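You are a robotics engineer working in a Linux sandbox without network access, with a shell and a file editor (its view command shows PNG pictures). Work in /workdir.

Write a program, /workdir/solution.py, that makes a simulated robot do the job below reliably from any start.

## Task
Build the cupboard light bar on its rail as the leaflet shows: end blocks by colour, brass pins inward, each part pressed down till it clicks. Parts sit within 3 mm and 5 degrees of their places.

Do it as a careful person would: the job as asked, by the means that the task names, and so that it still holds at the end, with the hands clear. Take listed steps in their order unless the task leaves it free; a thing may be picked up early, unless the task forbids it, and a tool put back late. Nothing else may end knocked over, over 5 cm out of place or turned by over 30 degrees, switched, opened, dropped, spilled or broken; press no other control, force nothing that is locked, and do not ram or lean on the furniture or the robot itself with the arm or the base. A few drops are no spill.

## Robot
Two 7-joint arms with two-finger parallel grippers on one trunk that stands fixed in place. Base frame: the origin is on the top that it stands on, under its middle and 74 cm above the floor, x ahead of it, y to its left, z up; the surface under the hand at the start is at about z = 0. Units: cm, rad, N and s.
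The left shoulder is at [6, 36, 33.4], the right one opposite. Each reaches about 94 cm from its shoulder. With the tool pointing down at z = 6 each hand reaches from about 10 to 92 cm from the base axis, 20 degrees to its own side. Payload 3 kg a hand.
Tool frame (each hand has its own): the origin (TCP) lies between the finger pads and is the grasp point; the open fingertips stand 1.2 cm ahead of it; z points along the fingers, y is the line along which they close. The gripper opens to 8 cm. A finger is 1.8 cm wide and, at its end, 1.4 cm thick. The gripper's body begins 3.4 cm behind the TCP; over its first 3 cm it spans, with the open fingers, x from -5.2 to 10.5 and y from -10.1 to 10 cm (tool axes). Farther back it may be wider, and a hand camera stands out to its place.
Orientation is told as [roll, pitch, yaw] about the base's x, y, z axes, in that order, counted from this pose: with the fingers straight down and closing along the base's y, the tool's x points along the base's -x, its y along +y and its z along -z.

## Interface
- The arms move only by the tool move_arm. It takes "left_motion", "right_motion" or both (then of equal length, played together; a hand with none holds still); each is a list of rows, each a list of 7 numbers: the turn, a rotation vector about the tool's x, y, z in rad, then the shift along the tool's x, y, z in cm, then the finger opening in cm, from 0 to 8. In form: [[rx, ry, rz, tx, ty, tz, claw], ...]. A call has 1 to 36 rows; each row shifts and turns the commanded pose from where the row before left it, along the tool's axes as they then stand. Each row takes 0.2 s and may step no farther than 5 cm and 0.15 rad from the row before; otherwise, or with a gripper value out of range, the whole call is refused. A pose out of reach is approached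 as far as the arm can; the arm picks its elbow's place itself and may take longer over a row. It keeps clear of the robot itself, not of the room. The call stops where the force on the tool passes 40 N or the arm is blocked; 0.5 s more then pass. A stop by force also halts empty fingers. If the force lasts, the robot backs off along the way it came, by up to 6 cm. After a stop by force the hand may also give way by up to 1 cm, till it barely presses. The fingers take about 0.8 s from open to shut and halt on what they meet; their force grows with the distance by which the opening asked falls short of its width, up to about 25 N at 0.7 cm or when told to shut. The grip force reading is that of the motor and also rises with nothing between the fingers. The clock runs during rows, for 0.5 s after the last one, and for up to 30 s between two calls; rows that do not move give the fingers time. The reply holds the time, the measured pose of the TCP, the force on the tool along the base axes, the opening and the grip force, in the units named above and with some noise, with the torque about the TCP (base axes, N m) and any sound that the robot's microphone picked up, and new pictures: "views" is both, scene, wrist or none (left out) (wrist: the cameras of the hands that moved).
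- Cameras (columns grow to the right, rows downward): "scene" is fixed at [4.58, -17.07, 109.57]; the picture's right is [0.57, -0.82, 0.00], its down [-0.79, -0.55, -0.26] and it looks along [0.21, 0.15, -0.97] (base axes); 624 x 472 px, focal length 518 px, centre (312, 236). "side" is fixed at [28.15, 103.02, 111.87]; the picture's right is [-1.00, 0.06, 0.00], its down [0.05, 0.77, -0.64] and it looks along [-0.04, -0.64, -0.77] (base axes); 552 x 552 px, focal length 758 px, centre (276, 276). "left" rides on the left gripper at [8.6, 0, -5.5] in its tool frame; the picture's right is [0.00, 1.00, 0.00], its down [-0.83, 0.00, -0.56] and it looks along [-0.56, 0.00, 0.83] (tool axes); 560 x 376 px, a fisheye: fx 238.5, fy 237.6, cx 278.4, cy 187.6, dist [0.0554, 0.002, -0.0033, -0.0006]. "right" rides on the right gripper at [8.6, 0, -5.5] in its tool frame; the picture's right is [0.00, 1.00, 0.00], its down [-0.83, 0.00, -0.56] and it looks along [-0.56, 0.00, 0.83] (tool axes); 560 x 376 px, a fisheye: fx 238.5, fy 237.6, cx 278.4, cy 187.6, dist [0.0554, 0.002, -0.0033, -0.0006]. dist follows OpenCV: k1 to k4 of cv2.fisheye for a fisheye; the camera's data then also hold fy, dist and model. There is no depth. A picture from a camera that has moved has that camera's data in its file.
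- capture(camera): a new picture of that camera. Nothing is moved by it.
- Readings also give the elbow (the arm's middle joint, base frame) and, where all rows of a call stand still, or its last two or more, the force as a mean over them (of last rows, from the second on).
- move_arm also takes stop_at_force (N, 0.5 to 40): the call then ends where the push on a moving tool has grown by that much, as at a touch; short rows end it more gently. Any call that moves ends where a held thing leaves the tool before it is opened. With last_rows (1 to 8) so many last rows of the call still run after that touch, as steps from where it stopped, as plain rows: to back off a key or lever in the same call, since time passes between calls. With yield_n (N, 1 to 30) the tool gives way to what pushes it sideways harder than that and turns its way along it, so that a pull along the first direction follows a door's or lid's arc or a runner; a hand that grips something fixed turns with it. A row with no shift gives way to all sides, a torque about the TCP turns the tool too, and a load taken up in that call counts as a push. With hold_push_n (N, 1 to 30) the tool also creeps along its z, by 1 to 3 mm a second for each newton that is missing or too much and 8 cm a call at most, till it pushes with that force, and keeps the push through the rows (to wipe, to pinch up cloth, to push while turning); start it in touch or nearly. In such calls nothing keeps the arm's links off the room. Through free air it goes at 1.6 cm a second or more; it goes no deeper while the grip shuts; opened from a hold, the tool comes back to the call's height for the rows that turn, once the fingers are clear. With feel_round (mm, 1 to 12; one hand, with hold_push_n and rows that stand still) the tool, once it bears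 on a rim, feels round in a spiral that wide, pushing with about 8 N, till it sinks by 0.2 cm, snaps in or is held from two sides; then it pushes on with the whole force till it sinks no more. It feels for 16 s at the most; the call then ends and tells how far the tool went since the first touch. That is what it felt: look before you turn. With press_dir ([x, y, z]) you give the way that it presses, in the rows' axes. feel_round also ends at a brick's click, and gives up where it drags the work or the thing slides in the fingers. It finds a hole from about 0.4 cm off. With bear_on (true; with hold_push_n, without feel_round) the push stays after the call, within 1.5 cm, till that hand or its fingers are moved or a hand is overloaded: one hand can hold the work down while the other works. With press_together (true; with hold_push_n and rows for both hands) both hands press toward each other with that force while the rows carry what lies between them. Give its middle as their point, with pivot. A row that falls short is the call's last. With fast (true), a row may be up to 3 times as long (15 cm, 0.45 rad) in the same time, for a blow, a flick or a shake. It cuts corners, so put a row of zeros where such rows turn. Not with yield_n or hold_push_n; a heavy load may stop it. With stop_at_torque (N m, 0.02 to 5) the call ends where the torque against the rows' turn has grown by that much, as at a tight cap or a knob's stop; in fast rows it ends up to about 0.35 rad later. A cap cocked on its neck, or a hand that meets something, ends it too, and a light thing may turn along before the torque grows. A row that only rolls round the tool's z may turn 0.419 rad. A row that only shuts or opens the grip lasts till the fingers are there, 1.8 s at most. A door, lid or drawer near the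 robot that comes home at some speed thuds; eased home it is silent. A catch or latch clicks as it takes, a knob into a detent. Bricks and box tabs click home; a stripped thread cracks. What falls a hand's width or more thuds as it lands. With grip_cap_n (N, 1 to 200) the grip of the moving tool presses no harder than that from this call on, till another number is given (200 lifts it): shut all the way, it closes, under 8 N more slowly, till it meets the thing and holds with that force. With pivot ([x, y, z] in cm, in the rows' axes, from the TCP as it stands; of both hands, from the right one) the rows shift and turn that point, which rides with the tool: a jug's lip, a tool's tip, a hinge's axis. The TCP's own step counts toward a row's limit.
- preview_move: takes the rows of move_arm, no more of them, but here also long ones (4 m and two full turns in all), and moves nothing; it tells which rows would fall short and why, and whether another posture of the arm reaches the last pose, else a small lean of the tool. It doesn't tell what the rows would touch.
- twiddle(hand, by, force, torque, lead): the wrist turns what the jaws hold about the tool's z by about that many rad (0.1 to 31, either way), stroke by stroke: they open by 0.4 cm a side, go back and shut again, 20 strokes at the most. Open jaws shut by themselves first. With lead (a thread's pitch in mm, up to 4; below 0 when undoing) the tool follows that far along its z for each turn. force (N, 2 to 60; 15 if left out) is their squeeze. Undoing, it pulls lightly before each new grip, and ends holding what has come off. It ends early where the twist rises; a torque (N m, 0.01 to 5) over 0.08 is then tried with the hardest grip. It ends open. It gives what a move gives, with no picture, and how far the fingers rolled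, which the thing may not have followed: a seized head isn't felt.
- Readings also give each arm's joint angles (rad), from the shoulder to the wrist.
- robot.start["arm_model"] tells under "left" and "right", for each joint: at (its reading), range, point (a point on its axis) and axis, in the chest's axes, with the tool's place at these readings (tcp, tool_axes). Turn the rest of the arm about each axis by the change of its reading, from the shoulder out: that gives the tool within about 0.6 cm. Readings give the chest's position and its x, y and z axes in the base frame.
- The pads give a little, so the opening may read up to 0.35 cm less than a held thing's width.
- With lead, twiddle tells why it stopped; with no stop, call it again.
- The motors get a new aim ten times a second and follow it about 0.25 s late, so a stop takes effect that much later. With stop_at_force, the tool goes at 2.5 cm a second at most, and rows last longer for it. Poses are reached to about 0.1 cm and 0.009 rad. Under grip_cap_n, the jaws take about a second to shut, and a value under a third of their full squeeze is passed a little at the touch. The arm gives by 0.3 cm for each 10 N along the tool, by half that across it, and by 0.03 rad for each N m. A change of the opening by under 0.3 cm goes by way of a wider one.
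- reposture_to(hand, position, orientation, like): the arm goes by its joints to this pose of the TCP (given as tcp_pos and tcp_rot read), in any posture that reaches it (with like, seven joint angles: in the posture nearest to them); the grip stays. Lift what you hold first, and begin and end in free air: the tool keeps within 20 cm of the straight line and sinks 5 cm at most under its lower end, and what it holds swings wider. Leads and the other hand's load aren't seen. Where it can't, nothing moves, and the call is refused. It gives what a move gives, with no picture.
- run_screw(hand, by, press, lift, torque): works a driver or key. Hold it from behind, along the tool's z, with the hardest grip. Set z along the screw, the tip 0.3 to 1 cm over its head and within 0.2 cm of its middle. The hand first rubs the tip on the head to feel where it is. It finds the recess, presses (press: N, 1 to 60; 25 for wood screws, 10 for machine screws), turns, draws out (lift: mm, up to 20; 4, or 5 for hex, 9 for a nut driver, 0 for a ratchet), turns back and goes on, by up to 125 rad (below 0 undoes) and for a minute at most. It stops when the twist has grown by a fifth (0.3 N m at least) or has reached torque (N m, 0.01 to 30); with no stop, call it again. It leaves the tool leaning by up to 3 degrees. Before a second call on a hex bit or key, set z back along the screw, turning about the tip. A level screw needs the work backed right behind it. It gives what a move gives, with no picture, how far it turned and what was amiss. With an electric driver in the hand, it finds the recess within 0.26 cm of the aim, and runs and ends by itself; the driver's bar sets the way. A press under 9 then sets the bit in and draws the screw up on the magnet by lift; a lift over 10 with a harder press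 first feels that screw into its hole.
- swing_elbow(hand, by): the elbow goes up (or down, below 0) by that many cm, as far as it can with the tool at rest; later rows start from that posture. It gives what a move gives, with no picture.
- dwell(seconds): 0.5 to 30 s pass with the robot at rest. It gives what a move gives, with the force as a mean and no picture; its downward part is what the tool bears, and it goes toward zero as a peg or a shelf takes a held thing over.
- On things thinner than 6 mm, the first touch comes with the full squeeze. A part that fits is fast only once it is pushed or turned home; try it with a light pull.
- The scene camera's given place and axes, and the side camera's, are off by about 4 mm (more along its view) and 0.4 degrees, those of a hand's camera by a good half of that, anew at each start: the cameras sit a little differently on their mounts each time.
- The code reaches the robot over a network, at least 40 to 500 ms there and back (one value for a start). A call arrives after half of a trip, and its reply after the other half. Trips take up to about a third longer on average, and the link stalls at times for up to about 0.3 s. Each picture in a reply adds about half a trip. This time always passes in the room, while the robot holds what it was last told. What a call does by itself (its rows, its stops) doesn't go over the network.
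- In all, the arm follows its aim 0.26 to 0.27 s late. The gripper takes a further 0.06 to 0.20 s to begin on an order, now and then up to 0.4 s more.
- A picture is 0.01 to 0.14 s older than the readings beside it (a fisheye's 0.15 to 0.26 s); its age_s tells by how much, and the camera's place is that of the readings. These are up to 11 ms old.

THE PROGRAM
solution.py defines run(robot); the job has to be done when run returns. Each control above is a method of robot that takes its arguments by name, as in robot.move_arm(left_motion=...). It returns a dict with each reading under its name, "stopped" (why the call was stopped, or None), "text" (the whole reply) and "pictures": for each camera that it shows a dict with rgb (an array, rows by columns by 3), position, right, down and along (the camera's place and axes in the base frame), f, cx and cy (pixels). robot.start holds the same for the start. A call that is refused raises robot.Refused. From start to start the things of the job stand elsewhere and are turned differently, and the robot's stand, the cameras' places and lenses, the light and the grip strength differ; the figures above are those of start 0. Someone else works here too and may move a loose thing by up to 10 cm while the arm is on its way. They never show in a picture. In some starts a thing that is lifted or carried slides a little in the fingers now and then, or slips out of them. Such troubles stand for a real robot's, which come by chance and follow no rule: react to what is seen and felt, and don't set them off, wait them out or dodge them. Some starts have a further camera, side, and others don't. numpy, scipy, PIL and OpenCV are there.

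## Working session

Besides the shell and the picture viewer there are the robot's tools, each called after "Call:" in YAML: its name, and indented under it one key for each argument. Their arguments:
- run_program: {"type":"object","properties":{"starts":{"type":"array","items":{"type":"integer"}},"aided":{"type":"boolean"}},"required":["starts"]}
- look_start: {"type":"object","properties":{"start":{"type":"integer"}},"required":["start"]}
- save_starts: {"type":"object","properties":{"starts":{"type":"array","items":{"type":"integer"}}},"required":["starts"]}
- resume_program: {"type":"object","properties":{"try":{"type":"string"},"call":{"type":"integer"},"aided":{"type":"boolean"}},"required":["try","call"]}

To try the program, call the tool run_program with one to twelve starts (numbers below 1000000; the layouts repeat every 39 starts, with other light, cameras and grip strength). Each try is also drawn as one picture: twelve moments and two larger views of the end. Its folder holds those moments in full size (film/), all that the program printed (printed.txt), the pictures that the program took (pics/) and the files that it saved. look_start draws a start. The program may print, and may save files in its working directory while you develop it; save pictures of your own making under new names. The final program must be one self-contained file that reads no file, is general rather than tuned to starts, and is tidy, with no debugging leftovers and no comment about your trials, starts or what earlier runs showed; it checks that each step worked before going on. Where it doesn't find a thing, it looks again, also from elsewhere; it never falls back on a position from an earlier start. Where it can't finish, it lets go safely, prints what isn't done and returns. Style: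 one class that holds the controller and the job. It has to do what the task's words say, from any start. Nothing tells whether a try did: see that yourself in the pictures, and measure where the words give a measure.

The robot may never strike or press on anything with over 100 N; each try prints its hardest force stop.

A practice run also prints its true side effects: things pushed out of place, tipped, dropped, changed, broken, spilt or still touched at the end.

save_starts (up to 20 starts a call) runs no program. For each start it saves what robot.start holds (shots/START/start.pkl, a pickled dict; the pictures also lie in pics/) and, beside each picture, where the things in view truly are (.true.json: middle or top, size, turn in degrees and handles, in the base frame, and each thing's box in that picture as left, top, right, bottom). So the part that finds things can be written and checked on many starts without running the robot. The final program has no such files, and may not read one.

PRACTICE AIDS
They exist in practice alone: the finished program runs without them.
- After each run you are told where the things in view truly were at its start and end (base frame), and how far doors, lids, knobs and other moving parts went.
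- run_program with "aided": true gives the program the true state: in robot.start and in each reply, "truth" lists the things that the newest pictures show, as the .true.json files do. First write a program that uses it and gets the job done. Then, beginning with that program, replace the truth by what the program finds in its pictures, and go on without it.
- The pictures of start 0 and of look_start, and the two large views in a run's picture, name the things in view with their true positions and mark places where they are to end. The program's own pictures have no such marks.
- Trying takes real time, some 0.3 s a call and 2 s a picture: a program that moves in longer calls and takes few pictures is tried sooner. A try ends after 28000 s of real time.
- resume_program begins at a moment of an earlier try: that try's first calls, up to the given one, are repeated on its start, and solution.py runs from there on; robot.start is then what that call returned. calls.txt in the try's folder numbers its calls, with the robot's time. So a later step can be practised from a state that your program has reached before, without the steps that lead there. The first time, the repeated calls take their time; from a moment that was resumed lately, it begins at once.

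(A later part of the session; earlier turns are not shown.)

```bash
cd /workdir/dev; cat plan.py
```

```text
from sight import *
#--
GRIP_DEPTH = {'cover': 1.3, 'rail': 1.0}
PLAY = 0.9
CARRY_HEIGHT = 4.1
LOOK_HEIGHT = 5.5
PITCHES = (0, 0.25, -0.2, 0.5, 0.7, -0.38, 0.85, 0.93, 1.0, -0.55, -0.68)
# Leaning farther than this, a fingertip bears on its smooth edge and drags poorly.
SKID_PITCH = 0.9
ROLLS = (0, 0.15, -0.15, 0.3, -0.3, 0.45, -0.45, 0.62, -0.62)
# The price of a part's coming to rest on its +x, +y, +z, -x, -y or -z face.
RESTING = (14, 12, 26, 14, 12, 0)
MOUNTING, LAYING, SLIDING = range(3)


def shortfall(gap, least, wanted):
    """The price of a clearance: nothing from the wanted one up, endless below the least."""
    return np.where(gap < least, np.inf, 6 * (np.maximum(0, wanted - gap) / (wanted - least)) ** 2)


def leaning(pitch, roll, yaw):
    """A tool that points down but for these turns; the pitch is about the line along which the fingers close."""
    return pose(roll=roll, yaw=yaw) @ pose(pitch=pitch) @ DOWN


def lean_of(tool):
    return Rotation.from_matrix((tool @ DOWN)[:3, :3]).as_euler('yxz')


def fingertips(tools, openings):
    """The outer corners of the fingertips."""
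    corners = np.array(list(product((-0.9, 0.9), (-1, 1), (1.2,))))
    return apply(tools, corners + np.multiply.outer(np.asarray(openings) / 2 + 0.4, corners * (0, 1, 0)))


class Plan(Sight):
    def __init__(self, robot):
        super().__init__(robot)
        self.shunned = []

    def corners(self, kind):
        return np.array([corner for box in self.shapes[kind][1] for corner in product(*np.transpose(box))])

    def pinches(self, thing, awkward):
        """Ways to take a thing as it lies: the tool's poses, the openings to come with, the least widths and the prices."""
        half, axes = np.multiply(SIZE[thing.kind], (1, 1, 0.5)), thing.pose[:3, :3].T
        corners, ways = apply(thing.pose, self.corners(thing.kind)), []
        free = awkward and thing is not self.rail
        flip, slide, pitch, roll = np.array(list(product(
            (0, np.pi), (0, 1, -1, 2, -2)[:5 if awkward else 3], PITCHES[:9 if free else 4], ROLLS[:(3 if lies_flat(thing) else 7) if free else 1]))).T
        for across in range(3) if free else (1,):
            if half[across] < 3.6 and abs(axes[across, 2]) < 0.87:
                along, up = sorted(np.delete(range(3), across), key=lambda axis: abs(axes[axis, 2]))
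                yaw = np.arctan2(-axes[across, 0], axes[across, 1]) + flip
                tools = leaning(pitch, roll, yaw)
                closing = tools[:, :3, 1]
                low, high = (closing @ corners.T).min(1), (closing @ corners.T).max(1)
                opening = high - low + 2 * BEVEL + PLAY
                spot = middle(thing) + np.outer(slide * min(0.3 * half[along], 5), axes[along])
                edge = spot[:, 2] + half[up] * abs(axes[up, 2]) - half[across] * abs(axes[across, 2])
                tips = edge - GRIP_DEPTH.get(thing.kind, 0.8) - abs(roll) * (opening + 1.4)
                spot[:, 2] = np.maximum(tips, 0.2) - fingertips(tools, opening)[..., 2].min(1)
                aside = ((low + high) / 2 - (spot * closing).sum(1)) / np.cos(roll) ** 2
                tools[:, :3, 3] = spot + aside[:, None] * closing * (1, 1, 0)
                askew = np.arccos(np.minimum(abs(closing @ axes[across]), 1))
                price = 1.2 * abs(slide) + 7 * abs(pitch) + 15 * abs(roll) + 15 * askew + 2 * (across == 0)
                width = np.full(len(tools), 2 * (half[across] if lies_flat(thing) else half.min()))
                ways.append([column[opening <= 8] for column in (tools, opening, width, price)])
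        return [np.concatenate(column) for column in zip(*ways)]

    def pokes(self, thing):
        """Like pinches, for setting the closed fingertips on top of a thing."""
        length, width, height = SIZE[thing.kind]
        for turns, rolls in ((24, ROLLS[:1]), (60, ROLLS[:7])):
            yaw, along, across, pitch, roll = np.array(list(product(
                np.arange(turns) * 2 * np.pi / turns, (0, 1, -1), (0, 1, -1)[:3 if lies_flat(thing) else 1], PITCHES, rolls))).T
            tools = leaning(pitch, roll, heading(thing.pose) + yaw)
            tips = np.einsum('nij,nj->ni', tools[:, :3, :3], np.c_[-0.9 * np.sign(pitch), -1.3 * np.sign(roll), 0 * yaw + 1.2])
            spots = apply(thing.pose, np.c_[along * length / 2, across * (width - 0.48 * height), 0 * yaw + height / 2])
            tools[:, :3, 3] = spots + (0, 0, abs(thing.pose[2, 1:3]) @ (width, height / 2)) - tips
            clear = np.isfinite(np.concatenate([self.stance_cost(batch, 0, self.things(thing)) for batch in np.array_split(tools, len(rolls))]))
            if (clear & (pitch < SKID_PITCH)).sum() > 40:
                break
        price = 3 * abs(along) + 3 * abs(across) + 6 * abs(pitch) + 12 * np.sqrt(abs(roll)) + 18 * (pitch > SKID_PITCH)
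        return [column[clear] for column in (tools, 0 * yaw, 0 * yaw, price)]

    def landings(self, kind, grips, openings):
        """For each grip, the part's best pose above a spot of the table at which to let go, so that it gets
        onto its foot or nearer to that, and the price."""
        pitch, roll = np.array(list(product(PITCHES[:9], ROLLS))).T
        tools = leaning(pitch, roll, 0)
        frames = tools @ np.linalg.inv(grips)[:, None]
        length, width, height = SIZE[kind]
        weight = height * (0.65 if kind == 'cover' else 0.5)
        toward = np.maximum(0, np.dstack([-frames[..., 2, :3], frames[..., 2, :3]]) / (length, width, height - weight, length, width, weight)) ** 6
        centres, radii = self.hand_balls(tools, 0)
        hand = np.minimum((centres[:, 8:, 2] - radii[8:]).min(1) - 0.8, fingertips(tools, openings[:, None])[..., 2].min(-1) - 0.15)
        part = apply(frames, self.corners(kind))[..., 2].min(-1) - BEVEL
        price = toward @ RESTING / toward.sum(-1) + 10 * np.arccos(np.clip(frames[..., 2, 2], -1, 1)) + 8 * np.maximum(0, part - hand)
        price += 5 * abs(roll) + 4 * abs(pitch)
        best = np.arange(len(grips)), price.argmin(1)
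        frames = pose(z=-np.minimum(part, hand)[best], yaw=-heading(frames[best])) @ frames[best]
        frames[:, :2, 3] = -frames[:, :2, 2] * height / 2
        return frames, price[best]

    def stance_cost(self, tools, openings, things):
        """The price of the room that the hand has in these poses, among these things and all that stands about."""
        centres, radii = self.hand_balls(tools, openings)
        room, body = self.hand_gaps(tools, openings)
        gap = np.full(room.shape, 9.)
        for thing in things:
            near = self.box_gap(thing, tools[..., :3, 3]) < 15
            gap[near] = np.minimum(gap[near], (self.box_gap(thing, centres[near]) - radii - 0.4 * (np.arange(len(radii)) >= 8)).min(-1))
        table = (centres[..., 8:, 2] - radii[8:]).min(-1)
        return shortfall(room, 0.3, 3) + shortfall(body, 0.1, 2) + shortfall(gap, -0.1, 0.6) + shortfall(table, 0.4, 1.5)

    def posture_cost(self, hand, q):
        room, body = self.gaps(hand, q, 4, with_hand=False)
        return self.strain(hand, q) + shortfall(room, 0.2, 2) + shortfall(body, -0.3, 1.5)

    def reach_cost(self, hand, tools):
        q, good = self.postures(hand, tools)
        cost = np.where(good, self.posture_cost(hand, q), np.inf).reshape(len(tools), -1).min(1)
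        return cost + np.maximum(0, -tools[:, 1, 3] * SIDE[hand] - 8) / 20

    def blind_cost(self, tools):
        """Along a bare stretch of the rail the camera finds nothing to measure from."""
        marks = np.array([-23, 23] + [part.place[0, 3] for part in self.seated])
        camera = (np.linalg.inv(self.rail.pose) @ tools @ np.r_[CAMERA, 1])[..., 0]
        return 5.0 * (abs(camera[..., None] - marks).min(-1) > 5)

    def pairings(self, hand, thing, goals, prices, purpose):
        """Grips and goals for a thing, priced by the two ends of the way alone."""
        poked = purpose == SLIDING and thing is not self.rail
        picks, openings, widths, cost = self.pokes(thing) if poked else self.pinches(thing, purpose != MOUNTING)
        grips = np.linalg.inv(thing.pose) @ picks
        tilts, price = self.landings(thing.kind, grips, openings) if purpose == LAYING else (np.tile(np.eye(4), (len(grips), 1, 1)), 0)
        cost = cost + price + self.stance_cost(picks, openings, self.things(thing))
        cost += sum(6 * (np.linalg.norm(picks - pick, axis=(1, 2)) < 2) for other, pick in self.shunned if other == hand)
        chosen = cheapest(cost, 200)
        cost[chosen] += self.reach_cost(hand, picks[chosen]) if len(chosen) else 0
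        around = [other for other in (self.loose if purpose == MOUNTING else self.things()) if other is not thing]
        for index in chosen[cheapest(cost[chosen], 14)]:
            drops = goals @ tilts[index] @ grips[index]
            total = cost[index] + prices + np.linalg.norm((drops - picks[index])[:, :2, 3], axis=-1) / 30 + 0.7 * (hand != self.busy)
            total += self.stance_cost(drops, openings[index], around) + (self.blind_cost(drops) if purpose == MOUNTING else 0)
            for goal in cheapest(total, 6):
                yield SimpleNamespace(cost=total[goal], purpose=purpose, hand=hand, thing=thing, pick=picks[index], drop=drops[goal],
                                      held=np.linalg.inv(grips[index]), opening=openings[index], width=widths[index])

    def routes(self, plan):
        """The plan with its best way from the pick to the drop, once for either sense of the turn."""
        along = np.linspace(0, 1, 28)
        start, goal = plan.pick @ plan.held, plan.drop @ plan.held
        line = start[:3, 3] + along[:, None] * (goal - start)[:3, 3]
        slid = plan.purpose == SLIDING
        bulge, delay, extra = np.array([(0, 0, 0.)] if slid else list(product((0, 3, -3, 7, -7, 13), (0, 0.25), (0, 7)))).T[..., None]
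        swell = np.minimum(1, 5 * np.minimum(along, 1 - along))
        turn = wrap(lean_of(plan.drop) - lean_of(plan.pick))
        for change in (turn, turn - (0, 0, 2 * np.pi * np.sign(turn[2]))):
            if abs(change[2]) > (1 if slid else 5):
                continue
            frames = leaning(*np.moveaxis(lean_of(plan.pick) + ramp(along, delay, 1 - delay)[..., None] * change, -1, 0)) @ plan.held
            frames[..., :3, 3] = 0
            lowest = apply(frames, outline(plan.thing.kind))[..., 2].min(-1)
            frames = pose(line[:, 0] + bulge * swell, line[:, 1], line[:, 2] if slid else CARRY_HEIGHT - lowest + extra * swell) @ frames
            tools = frames @ np.linalg.inv(plan.held)
            room, body = (gap.min(-1) for gap in self.hand_gaps(tools, plan.opening))
            if not slid:
                room = np.minimum(room, self.room_gap(apply(frames, outline(plan.thing.kind))).min((1, 2)))
            over_rail = (abs(apply(np.linalg.inv(self.rail.pose), frames[..., :3, 3])[..., 1]) < 4).mean(1) * np.linalg.norm(line[-1] - line[0])
            cost = shortfall(room, 0.3, 2.5) + shortfall(body, 0.1, 1.5) + (abs(bulge) / 10 + extra / 2 + delay / 2)[:, 0] + over_rail / 10
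            if slid:
                cost += self.stance_cost(tools[0, ::3], plan.opening, self.things(plan.thing)).max() / 2
            if np.isfinite(cost.min()):
                yield SimpleNamespace(**{**vars(plan), 'route': tools[cost.argmin()], 'cost': plan.cost + cost.min() + abs(change[2]) / 3})

    def with_postures(self, hand, plans):
        """Completes plans by the posture in which the arm best follows their way; drops those that it can't follow."""
        paths = np.array([[*raised(plan.pick, np.linspace(LOOK_HEIGHT, 0, 4)), *plan.route, plan.drop] for plan in plans])
        starts, costs = [], []
        for sense in (1, -1):
            q, good = self.postures(hand, paths[:, ::sense][:, 0])
            start, cost = np.zeros_like(q), np.full(len(q), np.inf)
            if good.any():
                track, followed = self.follow(hand, q[good], np.repeat(paths[:, ::sense], len(POSTURES), 0)[good])
                start[good], cost[good] = track[:, ::sense][:, 0], np.where(followed, self.posture_cost(hand, track).max(1), np.inf)
            starts.append(start.reshape(len(plans), -1, 7))
            costs.append(cost.reshape(len(plans), -1))
        for plan, start, cost in zip(plans, np.hstack(starts), np.hstack(costs)):
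            if np.isfinite(cost.min()):
                plan.posture, plan.cost = start[cost.argmin()], plan.cost + cost.min() - plan.reach
                yield plan

    def plans(self, purpose, offers):
        """Plans that take a thing to a goal, the cheapest first; each offer has a thing, its goals and their prices."""
        queue, ready = [], []
        for hand in HANDS:
            pairings = sorted((plan for offer in offers for plan in self.pairings(hand, *offer, purpose)), key=lambda plan: plan.cost)[:120]
            for plan, reach in zip(pairings, self.reach_cost(hand, np.array([plan.drop for plan in pairings])) if pairings else ()):
                plan.reach, plan.cost = reach / 2, plan.cost + reach
                queue += [plan] * bool(np.isfinite(reach))
        queue = sorted(queue, key=lambda plan: plan.cost)[:96]
        while queue:
            batch, queue = [routed for plan in queue[:12] for routed in self.routes(plan)], queue[12:]
            for hand in {plan.hand for plan in batch}:
                ready += self.with_postures(hand, [plan for plan in batch if plan.hand == hand])
            ready.sort(key=lambda plan: plan.cost)
            while ready and (not queue or ready[0].cost < queue[0].cost + 3):
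                yield ready.pop(0)

    def free_places(self, kind):
        places = [pose(u, 0, z, yaw=yaw) for u, z, yaw in PLACES[kind]]
        return [place for place in places if not any(part.kind == kind and abs(part.place[0, 3] - place[0, 3]) < 1 for part in self.seated)]

    def nearest_place(self, kind, frame):
        """The free place, in the rail's frame, that is nearest to a part in this pose."""
        places = [place @ pose(yaw=flip) for place in self.free_places(kind) for flip in (0, np.pi)[:1 if 'block' in kind else 2]]
        return min(places, key=lambda place: np.linalg.norm(self.rail.pose @ place - frame))

    def leeway(self, place):
        """The way along the rail (1, -1 or 0) in which a part that comes down between the lamps has no neighbour."""
        apart = np.array([place[0, 3] - part.place[0, 3] for part in self.seated if part.kind == 'lamp'])
        return np.sign(apart[(abs(apart) > 6) & (abs(apart) < 11)]).sum()

    def best_places(self, part):
        """The free places in which this part has least often failed to click, either way round where that is allowed."""
        places = self.free_places(part.kind)
        tries = [part.refusals.count(round(place[0, 3])) for place in places]
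        return np.array([place @ pose(yaw=flip) for place, count in zip(places, tries) if count == min(tries)
                         for flip in (0, np.pi)[:1 if 'block' in part.kind else 2]])

    def mounting_plans(self, parts):
        offers = []
        for part in parts:
            places = self.best_places(part)
            offers.append((part, self.rail.pose @ places, np.array([2.0 * (part.kind == 'lamp' and not self.leeway(place)) for place in places])))
        return self.plans(MOUNTING, offers)

    def onward(self, plan):
        """The plan that takes a held part on to the next place worth trying; None if this arm can't."""
        hand, options = plan.hand, []
        for drop in self.rail.pose @ self.best_places(plan.thing) @ np.linalg.inv(plan.held):
            cost = self.stance_cost(drop[None], plan.opening, [other for other in self.loose if other is not plan.thing])[0]
            for option in self.routes(SimpleNamespace(**{**vars(plan), 'pick': self.aim[hand], 'drop': drop, 'cost': cost})):
                track, followed = self.follow(hand, self.joints(hand)[None], np.array([*option.route, drop]))
                option.cost += self.posture_cost(hand, track).max() if followed[0] else np.inf
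                options.append(option)
        best = min(options, key=lambda option: option.cost, default=None)
        return best if best and best.cost < 14 and self.can_follow(hand, [*best.route, best.drop]) else None

    def crowding(self, frames):
        """The price of lying near the arms' bases, where the elbows are cramped."""
        return sum(np.maximum(0, 32 - np.linalg.norm(frames[:, :2, 3] - arm.points[0, :2], axis=1)) / 3 for arm in self.arms.values())

    def laying_plans(self, parts, rail):
        """Plans that lay a part on a free spot of the table, clear of the rail also in this pose, where it is easy to take."""
        kind = parts[0].kind
        x, y, yaw = np.meshgrid(np.arange(14, self.wall - 15, 2.), self.rail.pose[1, 3] + np.arange(-36, 37, 2.), np.arange(8) * np.pi / 4)
        spots = pose(x.ravel(), y.ravel(), yaw=yaw.ravel())
        rims = apply(spots, outline(kind) * (1, 1, 0) + (0, 0, 0.6))
        gaps = np.min([self.box_gap(thing, rims) for thing in self.things() + [rail]] + [self.room_gap(rims) - 1], (0, 2))
        spots, gaps = spots[gaps > 2.3], gaps[gaps > 2.3]
        prices = np.minimum(self.stance_cost(spots[:, None] @ pose(z=2, yaw=np.array([0, np.pi])) @ DOWN, 5, self.things()), 8).sum(1)
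        targets = np.array([(rail.pose @ place)[:2, 3] for place in self.free_places(kind)])
        prices += self.crowding(spots) + np.linalg.norm(spots[:, None, :2, 3] - targets, axis=-1).min(1) / 10
        prices += 0 if lies_flat(parts[0]) else 2 * np.maximum(0, 5 - gaps)
        best = cheapest(prices, 120)
        return self.plans(LAYING, [(part, spots[best], prices[best]) for part in parts])

    def sliding_plans(self, parts):
        """Plans that slide a part under the closed fingertips to where it can be taken."""
        turn, far = np.array(list(product(np.arange(16) * np.pi / 8, (1.5, 3, 5.5, 8)))).T
        steps = pose(*np.multiply.outer(far * [np.cos(turn), np.sin(turn)], np.linspace(0, 1, 9)))
        offers = []
        for part in parts:
            rims = apply(steps @ part.pose, outline(part.kind))
            gaps = np.min([self.box_gap(thing, rims) for thing in self.things(part)] + [self.room_gap(rims), self.body_gap(rims)], (0, 3))
            shifts = steps[(gaps > np.minimum(gaps[:, :1], 0.5) - 0.05).all(1), -1]
            picks, openings, _, price = self.pinches(part, not lies_flat(part))
            easy = cheapest(price, 40)
            if len(shifts):
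                tools = shifts[:, None] @ picks[easy]
                cost = price[easy] - price.min() + self.stance_cost(tools, openings[easy], self.things(part))
                tools = tools[np.arange(len(tools)), cost.argmin(1)]
                cost = cost.min(1) + np.min([self.reach_cost(hand, tools) for hand in HANDS], 0)
                goals = shifts @ part.pose
                cost = np.minimum(cost, 24) / 2 + self.crowding(goals) / 2 + (10 if lies_flat(part) else 40)
                offers.append((part, goals, cost + sum(15 * (np.linalg.norm((goals - old)[:, :2, 3], axis=1) < 2.5) for old in part.detours)))
        return self.plans(SLIDING, offers)

    def rail_cost(self, frames):
        """For poses of the rail, the price of the room that the hand has at the tightest of the places still free."""
        grips = pose(z=2, yaw=np.array([0, np.pi])) @ DOWN
        places = np.array([place for kind in PLACES for place in self.free_places(kind)])
        room, body = self.hand_gaps(frames[:, None, None] @ places[:, None] @ grips, 4)
        tight = (np.maximum(0, 2 - room) + np.maximum(0, 2 - body)).min(2).max(1)
        rims = apply(frames, outline('rail'))
        return tight + 3 * np.maximum(0, 1.5 - np.minimum(self.room_gap(rims), self.body_gap(rims)).min(1))

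    def better_rail_pose(self):
        """Where to draw the rail to if it lies too near the robot or the clutter for the hand; None if it lies well."""
        now = self.rail_cost(self.rail.pose[None])[0]
        if now < 1.2:
            return None
        shifts = np.array([shift for shift in product(np.arange(-4.4, 4.5, 0.8), np.arange(-3, 3.1, 1.5), np.arange(-0.3, 0.31, 0.05)) if np.hypot(*shift[:2]) < 4.5])
        frames = pose(*(self.rail.pose[:2, 3] + shifts[:, :2]).T, yaw=heading(self.rail.pose) + shifts[:, 2])
        cost = self.rail_cost(frames) + np.hypot(*shifts[:, :2].T) / 15 + abs(shifts[:, 2])
        return frames[cost.argmin()] if cost.min() < now - 0.4 else None
```

```bash
cd /workdir/dev; cat base.py; cat motion.py
```

```text
import numpy as np, cv2, pickle, math, time
from scipy.spatial.transform import Rotation as Rot
R0=np.diag([-1.,1.,-1.])
def ori(yaw,pitch=0,roll=0):
    return Rot.from_euler('xyz',[roll,pitch,yaw]).as_matrix()@R0
class B:
    def __init__(s,robot):
        s.r=robot; s.last=robot.start; s.n=0
        s.cmd={h:s.pose(h) for h in('left','right')}
    def pose(s,h):
        return np.array(s.last[h+'_tcp_pos'],float), Rot.from_euler('xyz',s.last[h+'_tcp_rot']).as_matrix()@R0
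    def rows(s,h,way,step=4.0,turn=0.14):
        p,R=s.cmd[h]; rows=[]
        for q,Q,c in way:
            q=np.array(q,float)
            rv=Rot.from_matrix(R.T@Q).as_rotvec()
            n=max(1,int(np.ceil(max(np.linalg.norm(q-p)/step,np.linalg.norm(rv)/turn))))
            d=(q-p)/n
            for i in range(n):
                rows.append([*(rv/n),*(R.T@d),min(8,max(0,c))])
                R=R@Rot.from_rotvec(rv/n).as_matrix()
            p=q
        s.cmd[h]=(p,R)
        return [[float(x) for x in r] for r in rows]
    def go(s,h,way,views='none',step=4.0,still=0,tag='',**kw):
        rows=s.rows(h,way,step)
        rows+= [[0,0,0,0,0,0,rows[-1][6]]]*still
        while rows:
            s.last=s.r.move_arm(**{h+'_motion':rows[:36]},views=views if len(rows)<=36 else 'none',**kw); rows=rows[36:]
            if s.last['stopped'] or 'out of reach' in s.last['text']: 
                s.show(h,tag); s.cmd[h]=s.pose(h); return s.last
        s.show(h,tag)
        return s.last
    def show(s,h,tag=''):
        l=s.last; p,R=s.pose(h); q,Q=s.cmd[h]
        extra=[x for x in l['text'].split('\n') if not x.startswith(('left_','right_','chest','time','left joints','right joints','truth'))]
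        print(tag,'t',l['time'],l[h+'_tcp_pos'],'err',np.round(p-q,2),np.round(Rot.from_matrix(R@Q.T).as_rotvec(),3),'F',l.get(h+'_mean force',l[h+'_force']),'op',l[h+'_opening'],l[h+'_finger_force'],l['stopped'] or '',extra or '')
    def keep(s,name,cam):
        pickle.dump({'pic':s.last['pictures'][cam],'read':{k:v for k,v in s.last.items() if k!='pictures'}},open(name+'.pkl','wb'))
    def truth(s,name,near):
        c=[t for t in s.last['truth'] if t['name']==name]
        return min(c,key=lambda t:np.hypot(t['centre'][0]-near[0],t['centre'][1]-near[1])) if c else None
from contextlib import suppress
from heapq import merge
from itertools import chain, islice, product
from types import SimpleNamespace

import cv2
import numpy as np
from scipy import ndimage
from scipy.sparse import csgraph
from scipy.spatial.distance import cdist
from scipy.spatial.transform import Rotation

HANDS = ('left', 'right')
SIDE = {'left': 1, 'right': -1}
DOWN = np.diag([-1., 1., -1., 1.])
CAMERA = np.array([8.6, 0, -5.5])
CLUTTER_HEIGHT = 29.0
CELL = 0.5

HAND_BALLS = np.array(
    [(0, y, -5.5, 2.2) for y in np.linspace(-8.1, 8.1, 7)]
    + [(0, y, -8.7, 2.7) for y in np.linspace(-7.5, 7.5, 5)]
    + [(x, y, -4.2, 0.85) for x in (-1.2, 1.2) for y in (-9.5, 9.5)]
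    + [(-3.7, 0, -5.5, 1.8), (-3.7, 0, -7.2, 1.8), (9.1, -0.7, -6.6, 1.6), (9.1, 0.7, -6.6, 1.6), (5.5, 0, -8, 1.2),
       (0, -5.3, -13, 3.6), (0, 5.3, -13, 3.6), (0, 0, -13, 4.5), (0, 0, -19, 4.6), (0, 0, -25, 4.6)])
FINGER_BALLS = np.array([(-0.3, 0.7, 0.5, 0.75), (0.3, 0.7, 0.5, 0.75), (0, 0.8, -0.7, 1.0), (0, 1.5, -2.3, 1.2)])
WRIST_BALLS = np.array([(0, -6, -7, 5), (0, 6, -7, 5), (8, 0, -6, 3), (0, 0, -14, 6), (0, 0, -20, 5), (0, 0, -25, 5)])
# For each of three joints: the joint whose axis runs along the limb, and balls as (along that, along its own axis, radius).
LIMBS = {1: (2, [(1.5, -6.1, 8.6), (1.5, 6.1, 8.6), (14, 0, 6.5), (24, 0, 6.5)]), 3: (4, [(0, -5.5, 6.8), (0, 5.5, 6.8)]),
         5: (4, [(-29, 0, 6.5), (-22, 0, 6), (-15.5, 5, 5), (-8, 8.5, 4.6), (0, 7.5, 5), (0, 0, 5.5)])}
ARM, FOREARM = slice(2, 12), slice(6, 12)
POSTURES = np.array([(0, 0.3, 0, 2.3, 0, 0.6)] + [np.multiply(q, (s, 1, s, 1, s, 1)) for s in (1, -1) for q in (
    (0.6, 0.5, -0.6, 2.3, 0.4, 0.6), (1.2, 0.9, -1.1, 2.4, 0.9, 0.9), (1.4, 1.3, -1.4, 2.5, 1.3, 1.2), (0.6, 0.4, -0.7, 2.7, 2.4, 0.1))])


def pose(x=0., y=0., z=0., roll=0., pitch=0., yaw=0.):
    values = np.stack(np.broadcast_arrays(x, y, z, roll, pitch, yaw), -1).astype(float)
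    out = np.zeros(values.shape[:-1] + (4, 4))
    out[..., :3, :3] = Rotation.from_euler('xyz', values[..., 3:].reshape(-1, 3)).as_matrix().reshape(out[..., :3, :3].shape)
    out[..., :3, 3], out[..., 3, 3] = values[..., :3], 1
    return out


def apply(frame, points):
    return points @ np.swapaxes(frame[..., :3, :3], -1, -2) + frame[..., None, :3, 3]


def heading(frame):
    return np.arctan2(frame[..., 1, 0], frame[..., 0, 0])


def wrap(angle):
    return (angle + np.pi) % (2 * np.pi) - np.pi


def raised(frame, by):
    return pose(z=by) @ frame


def backed(tool, by):
    """The tool drawn upward in the plane of its fingers."""
    return pose(*by * ((0, 0, 1) - tool[2, 1] * tool[:3, 1])) @ tool


def cheapest(cost, count):
    order = np.argsort(cost)[:count]
    return order[np.isfinite(cost[order])]


def require(condition, otherwise):
    if not condition:
        raise RuntimeError(otherwise)


def debug(*args):
    pass


class Motion:
    def __init__(self, robot):
        self.robot = robot
        self.reply = robot.start
        self.arms = {hand: self.read_arm(hand) for hand in HANDS}
        for hand, arm in self.arms.items():
            arm.rest = self.postures(hand, (pose(30, 50 * SIDE[hand], 55) @ DOWN)[None])[0][0]
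        self.aim = {hand: self.tool(hand) for hand in HANDS}
        self.opening = {hand: 8.0 for hand in HANDS}
        self.busy = None
        self.wall = 60.0
        self.field = None
        self.random = np.random.default_rng(0)
        self.clicks = 0
        self.clicked = False

    def read_arm(self, hand):
        model = self.reply['arm_model'][hand]
        chest = pose(*self.reply['chest position'])
        chest[:3, :3] = np.transpose(self.reply['chest axes'])
        tool = pose(*model['tcp'])
        tool[:3, :3] = np.transpose(model['tool_axes'])
        axes = np.array(model['axis']) @ chest[:3, :3].T
        axes /= np.linalg.norm(axes, axis=1, keepdims=True)
        low, high = np.transpose(model['range'])
        return SimpleNamespace(at=np.array(model['at']), low=low, high=high, axes=axes,
                               points=apply(chest, np.array(model['point'])), tool=chest @ tool)

    def tool(self, hand):
        return pose(*self.reply[hand + '_tcp_pos'], *self.reply[hand + '_tcp_rot']) @ DOWN

    def joints(self, hand):
        return np.array(self.reply[hand + '_joint angles'])

    def forward(self, hand, q):
        arm = self.arms[hand]
        frame = np.tile(np.eye(4), (len(q), 1, 1))
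        points, axes = [], []
        for point, axis, angle in zip(arm.points, arm.axes, (q - arm.at).T):
            points.append(frame[:, :3, :3] @ point + frame[:, :3, 3])
            axes.append(frame[:, :3, :3] @ axis)
            step = np.tile(np.eye(4), (len(q), 1, 1))
            step[:, :3, :3] = Rotation.from_rotvec(angle[:, None] * axis).as_matrix()
            step[:, :3, 3] = point - step[:, :3, :3] @ point
            frame = frame @ step
        return frame @ arm.tool, np.stack(points, 1), np.stack(axes, 1)

    def inverse(self, hand, q, goal, steps):
        arm = self.arms[hand]
        for step in range(steps + 1):
            tool, points, axes = self.forward(hand, q)
            turn = Rotation.from_matrix(goal[..., :3, :3] @ tool[:, :3, :3].transpose(0, 2, 1)).as_rotvec()
            error = np.hstack([(goal[..., :3, 3] - tool[:, :3, 3]) / 30, turn])
            if step == steps:
                return q, np.linalg.norm(error, axis=1) < 0.004
            jacobian = np.dstack([np.cross(axes, tool[:, None, :3, 3] - points) / 30, axes])
            for _ in range(2):
                change = (jacobian @ np.linalg.solve(jacobian.transpose(0, 2, 1) @ jacobian + 1e-4 * np.eye(6), error[..., None]))[..., 0]
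                at_stop = np.where(change > 0, arm.high - q, q - arm.low) < 0.021
                jacobian[at_stop] = 0
                if not at_stop.any():
                    break
            change /= np.maximum(1, abs(change).max(1, keepdims=True) / 0.4)
            q = np.clip(q + change, arm.low + 0.02, arm.high - 0.02)

    def postures(self, hand, goals):
        arm = self.arms[hand]
        goals = np.repeat(goals, len(POSTURES), 0)
        bearing = np.arctan2(*(goals[:, 1::-1, 3] - arm.points[0, 1::-1]).T)
        middle = (arm.low[6] + arm.high[6]) / 2
        q = np.zeros((len(goals), 7))
        q[:, :6] = np.tile(POSTURES, (len(goals) // len(POSTURES), 1))
        q[:, 0] += bearing * arm.axes[0, 2]
        tool, _, axes = self.forward(hand, q)
        q[:, 6] = middle + wrap((heading(goals @ DOWN) - heading(tool @ DOWN)) * np.sign(axes[:, 6, 2]) - middle)
        return self.inverse(hand, np.clip(q, arm.low, arm.high), goals, 14)

    def follow(self, hand, q, path):
        track, good = [], True
        for index in range(path.shape[-3]):
            q, reached = self.inverse(hand, q, path[..., index, :, :], 3)
            track.append(q)
            good = good & reached
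        return np.stack(track, 1), good

    def strain(self, hand, q):
        arm = self.arms[hand]
        margin = np.minimum(q - arm.low, arm.high - q)
        margin[..., 3] = np.minimum(margin[..., 3] * 2, q[..., 3] - 0.55)
        twist = 0.3 * abs(q[..., 4]) + 0.8 * q[..., 2] ** 2 + 5 * np.maximum(0, abs(q[..., 2]) - 1.6)
        return 2 * (np.maximum(0, 0.35 - margin).max(-1) / 0.25) ** 2 + 4 * np.maximum(0, q[..., 3] - 2.7) + twist

    def hand_balls(self, tool, opening):
        balls = np.vstack([FINGER_BALLS, FINGER_BALLS * (1, -1, 1, 1), HAND_BALLS])
        slide = np.outer(np.repeat((0.5, -0.5, 0), (len(FINGER_BALLS), len(FINGER_BALLS), len(HAND_BALLS))), (0, 1, 0))
        return apply(tool, balls[:, :3] + np.multiply.outer(opening, slide)), balls[:, 3]

    def arm_balls(self, hand, q):
        tool, points, axes = self.forward(hand, q)
        centres = [points[:, [joint]] - SIDE[hand] * np.array(balls)[:, :2] @ axes[:, [limb, joint]] for joint, (limb, balls) in LIMBS.items()]
        radii = [ball[-1] for _, balls in LIMBS.values() for ball in balls]
        return np.concatenate([*centres, apply(tool, WRIST_BALLS[:, :3])], 1), np.r_[radii, WRIST_BALLS[:, 3]]

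    def room_gap(self, points):
        if self.field is None:
            gap = points[..., 2] - CLUTTER_HEIGHT
        else:
            cells = np.moveaxis((points - self.corner) / CELL, -1, 0)
            gap = ndimage.map_coordinates(self.field, cells, order=1, mode='nearest')
            gap = np.maximum(gap, points[..., 2] - CLUTTER_HEIGHT)
        return np.minimum(gap, self.wall - points[..., 0])

    def body_gap(self, points):
        x, y, z = np.moveaxis(points, -1, 0)
        gaps = [np.hypot(x, y) - 3.8, np.maximum(np.maximum(x - 7.8, abs(y) - 3.2), z - 5)]
        for arm in self.arms.values():
            bx, by, bz = arm.points[0]
            gaps += [np.hypot(np.hypot(x - bx, y - by), np.maximum(0, z - top)) - radius for top, radius in ((12.5, 10.1), (bz, 7))]
        return np.min(gaps, 0)

    def hand_gaps(self, tool, opening):
        centres, radii = self.hand_balls(tool, opening)
        return (self.room_gap(centres) - radii).min(-1), (self.body_gap(centres) - radii).min(-1)

    def gaps(self, hand, q, opening, with_hand=True):
        """How far the arm in these postures keeps from the room, and from the robot with its other arm at rest."""
        flat, other = q.reshape(-1, 7), HANDS[hand == 'left']
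        room, body = self.hand_gaps(self.forward(hand, flat)[0], opening) if with_hand else (np.inf, np.inf)
        centres, radii = self.arm_balls(hand, flat)
        room = np.minimum(room, (np.minimum(self.room_gap(centres[:, ARM]), centres[:, ARM, 2]) - radii[ARM]).min(-1))
        body = np.minimum(body, (self.body_gap(centres[:, FOREARM]) - radii[FOREARM]).min(-1))
        body = np.minimum(body, (np.linalg.norm(centres[..., :2], axis=-1) - 3.8 - radii)[:, ARM].min(-1))
        others = self.arm_balls(other, self.arms[other].rest[None])[0][0]
        for index, radius in enumerate(radii):
            body = np.minimum(body, (cdist(centres[:, index], others) - radii).min(1) - radius)
        return room.reshape(q.shape[:-1]), body.reshape(q.shape[:-1])

    def rows(self, hand, path, step, turn_step=0.14):
        rows, now = [], self.aim[hand]
        for goal in path:
            turn = Rotation.from_matrix(now[:3, :3].T @ goal[:3, :3]).as_rotvec()
            shift = goal[:3, 3] - now[:3, 3]
            count = int(max(np.linalg.norm(shift) / step, np.linalg.norm(turn) / turn_step)) + 1
            for index in range(count):
                axes = now[:3, :3] @ Rotation.from_rotvec(turn * index / count).as_matrix()
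                rows.append([*(turn / count).tolist(), *(shift @ axes / count).tolist(), self.opening[hand]])
            now = goal
        return rows

    def listen(self, reply):
        """A part snaps as it clicks in and pops as it comes loose again."""
        sounds = str(reply.get('heard'))
        self.clicks += sounds.count('snap') - sounds.count('pop')
        self.clicked |= 'snap' in sounds
        debug(self, reply)

    def note(self, reply):
        self.reply = reply
        self.listen(reply)

    def move(self, hand, path, step=4.0, rest=0, **options):
        """Takes the tool through these poses on straight lines; tells whether it got to the last."""
        rows = self.rows(hand, path, step) + [[0.] * 6 + [self.opening[hand]]] * rest
        for first in range(0, len(rows), 36):
            self.note(self.robot.move_arm(**{hand + '_motion': rows[first:first + 36]}, views='none', **options))
            if self.reply['stopped'] or 'out of reach' in self.reply['text']:
                self.aim[hand] = self.tool(hand)
                return False
        self.aim[hand] = path[-1] if len(path) else self.aim[hand]
        return True

    def set_fingers(self, hand, opening):
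        if self.opening[hand] != min(opening, 8):
            self.opening[hand] = float(min(opening, 8))
            self.move(hand, [], rest=2)

    def bear_down(self, hand, force, path=(), **options):
        """Pushes straight down with this force, also along a path."""
        self.move(hand, path, hold_push_n=force, press_dir=(-self.aim[hand][2, :3]).tolist(), **options)
        self.aim[hand] = self.tool(hand)

    def elbow_clear(self, hand, path):
        """Whether the arm, from the posture that it has taken, keeps off the room along this path; lifts the elbow if need be."""
        for lift in (8, 0):
            track = self.follow(hand, self.joints(hand)[None], np.array(path))[0]
            if self.gaps(hand, track, 0, with_hand=False)[0].min() > 0.2:
                return True
            debug(self, f'elbow not clear {self.joints(hand)}')
            if lift:
                self.note(self.robot.swing_elbow(hand=hand, by=lift))
        return False

    def can_follow(self, hand, path):
        rows = self.rows(hand, path, np.inf, np.inf)
        text = self.robot.preview_move(**{hand + '_motion': rows})['text']
        debug(self, 'preview', text)
        return 'fall short' not in text and self.elbow_clear(hand, path)

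    def reposture(self, hand, goal, like):
        angles = Rotation.from_matrix((goal @ DOWN)[:3, :3]).as_euler('xyz')
        try:
            self.note(self.robot.reposture_to(hand=hand, position=goal[:3, 3].tolist(), orientation=angles.tolist(), like=like.tolist()))
        except self.robot.Refused as error:
            debug(self, error)
            return False
        self.aim[hand] = self.tool(hand) if self.reply['stopped'] else goal
        return True

    def glide(self, hand, path):
        """Like move, for an empty hand in free air, but only if the arm can follow."""
        arrived = self.can_follow(hand, path) and self.move(hand, path)
        require(not self.reply.get('stopped'), 'the arm was stopped on its way')
        return arrived

    def swing(self, hand, q):
        """Goes to a posture on a straight line of the joints, in stretches so straight that the arm seeks no other way;
        tells whether the arm could."""
        line = np.linspace(self.joints(hand), q, 21)
        tools, first = self.forward(hand, line)[0], 0
        for last in range(1, len(line)):
            spots = tools[first:last + 2, :3, 3]
            stray = np.linalg.norm(spots - np.linspace(spots[0], spots[-1], len(spots)), axis=1).max()
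            sag = spots[[0, -1], 2].min() - spots[:, 2].min()
            if last == len(line) - 1 or stray > min(spots[:, 2].min() / 2, 15) or sag > 3:
                if not self.reposture(hand, tools[last], line[last]):
                    return self.glide(hand, tools[first + 1:])
                require(not self.reply['stopped'], 'the arm was stopped on its way')
                first = last
        return True

    def settle(self, hand, goal):
        """A short, exact step; going by the joints leaves less offset than going by rows."""
        if self.reposture(hand, goal, self.inverse(hand, self.joints(hand)[None], goal, 5)[0][0]):
            return
        self.move(hand, [goal], step=1, rest=2)
        for _ in range(3):
            self.move(hand, [pose(*0.7 * (goal - self.tool(hand))[:3, 3]) @ self.aim[hand]])

    def rises(self, hand, q, room):
        """This posture and those straight above it to which the hand can rise with so much room, and their heights."""
        tool = self.forward(hand, q[None])[0][0]
        stops, lifts = [q], [0]
        for lift in np.subtract((12, 22, CLUTTER_HEIGHT + 7, CLUTTER_HEIGHT + 16), tool[2, 3]):
            if lift > 2:
                track, good = self.follow(hand, stops[-1][None], raised(tool, np.linspace(lifts[-1], lift, 6)))
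                if not good[0] or self.gaps(hand, track, self.opening[hand])[0].min() < room:
                    break
                stops.append(track[0, -1])
                lifts.append(lift)
        return np.array(stops), np.array(lifts)

    def line_cost(self, hand, sources, targets, room, body):
        """The price of going straight between these postures; endless where the arm keeps less clear than this."""
        line = np.linspace(sources, targets, 30, axis=1)
        free, apart = (gap.min(1) for gap in self.gaps(hand, line, self.opening[hand]))
        free = np.minimum(free, self.forward(hand, line.reshape(-1, 7))[0][:, 2, 3].reshape(-1, 30).min(1) - 4)
        cost = 20 * np.maximum(0, 3 - free) + 20 * np.maximum(0, -apart) + abs(line[:, 0] - line[:, -1]).max(1) / 4 + 1.5
        return np.where((free > min(room, 1)) & (apart > min(body, 0) - 1), cost, np.inf)

    def escapes(self, hand, q, room, body):
        """Postures with more room to which the arm can go straight from this one."""
        arm = self.arms[hand]
        tries = np.clip(q + self.random.normal(size=(300, 7)) * self.random.uniform(0.1, 0.6, (300, 1)), arm.low + 0.1, arm.high - 0.1)
        cost = self.line_cost(hand, q, tries, room, body) - 3 * np.minimum(*self.gaps(hand, tries, self.opening[hand]))
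        return tries[cheapest(cost, 12)]

    def way(self, hand, start, goal):
        """A clear way between two postures: straight up by so much, by the joints through these stops, and straight down."""
        room, body = (gap.min() - 0.3 for gap in self.gaps(hand, np.stack([start, goal]), self.opening[hand]))
        (ups, up), (downs, down) = self.rises(hand, start, min(room, 0.3)), self.rises(hand, goal, min(room, 0.3))
        vias = self.arms[hand].rest + np.outer((0, -0.6, -1.2, 0.6), np.eye(7)[0]) * SIDE[hand] * self.arms[hand].axes[0, 2]
        vias[:, 6] = (start[6] + goal[6]) / 2
        stops = np.vstack([ups, downs, vias])
        for cramped in (False, True):
            stops = np.vstack([stops] + [self.escapes(hand, q, room, body) for q in (ups[-1], downs[-1]) * cramped])
            first, second = np.triu_indices(len(stops), 1)
            graph = np.zeros((len(stops),) * 2)
            graph[first, second] = self.line_cost(hand, stops[first], stops[second], room, body)
            cost, before = csgraph.dijkstra(graph, directed=False, indices=range(len(ups)), return_predecessors=True)
            cost = cost[:, len(ups):len(ups) + len(downs)] + (up[:, None] + down) / 30
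            if np.isfinite(cost.min()):
                first, last = np.unravel_index(cost.argmin(), cost.shape)
                order = [len(ups) + last]
                while before[first, order[0]] != first:
                    order.insert(0, before[first, order[0]])
                return up[first], stops[order], down[last]

    def travel(self, hand, goal, opening):
        """Takes an empty hand to a posture and an opening, over all that stands in the way; tells whether there was a way."""
        if self.busy not in (None, hand):
            self.park(self.busy)
        self.set_fingers(hand, min(self.opening[hand], opening))
        way = self.way(hand, self.joints(hand), goal)
        debug(self, 'way', hand, goal, way)
        if not way:
            return False
        up, stops, down = way
        self.busy = hand
        arrived = ((not up or self.move(hand, [raised(self.aim[hand], up)])) and all(self.swing(hand, q) for q in stops)
                   and (not down or self.glide(hand, [raised(self.aim[hand], -down)])))
        if arrived:
            self.set_fingers(hand, opening)
        return arrived

    def park(self, hand):
        self.busy = hand
        if not self.travel(hand, self.arms[hand].rest, 8):
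            self.move(hand, [raised(self.aim[hand], max(0, CLUTTER_HEIGHT + 12 - self.aim[hand][2, 3]))])
            self.swing(hand, self.arms[hand].rest)
        self.busy = None

    def vantage(self, x, y, z, facing, price):
        """The hand and the posture that put a camera, looking down, at the best of these points; None if there are none."""
        goals = pose(x, y, z, pitch=-0.35, yaw=facing) @ DOWN @ pose(*-CAMERA)
        best = (np.inf,)
        for hand in HANDS:
            q, good = self.postures(hand, goals)
            room, body = self.gaps(hand, q, 8)
            cost = price + np.maximum(0, -goals[:, 1, 3] * SIDE[hand]) / 5 - SIDE[hand] * np.clip(y[0], -20, 20) / 20
            cost = np.repeat(cost, len(POSTURES)) + self.strain(hand, q)
            cost[~good | (room < 2.5) | (body < 2)] = np.inf
            if cost.min() < best[0]:
                best = (cost.min(), hand, q[cost.argmin()])
        return best[1:] or None

    def overview(self, x, y, z, facing):
        """A vantage at or near this point."""
        turn, dx, dy = np.array(list(product((0, 0.8, -0.8, 1.6, -1.6), (0, 5, 10), (0, 6, -6)))).T
        return self.vantage(x + dx * np.sign(35 - x), y + dy, z, facing + turn, 2 * abs(turn) + np.hypot(dx, dy) / 3)

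    def close_up(self, spot, facing):
        """A vantage from which a spot is seen from near by, about in this direction."""
        turn, back, height = np.array(list(product((0, 0.35, -0.35, 0.7, -0.7), (0.45, 0.15, 0.7), (18, 24, 30)))).T
        x, y = spot[:2, None] - back * height * [np.cos(facing + turn), np.sin(facing + turn)]
        return self.vantage(x, y, height, facing + turn, 4 * abs(turn) + 8 * abs(back - 0.45) + height / 2)
```

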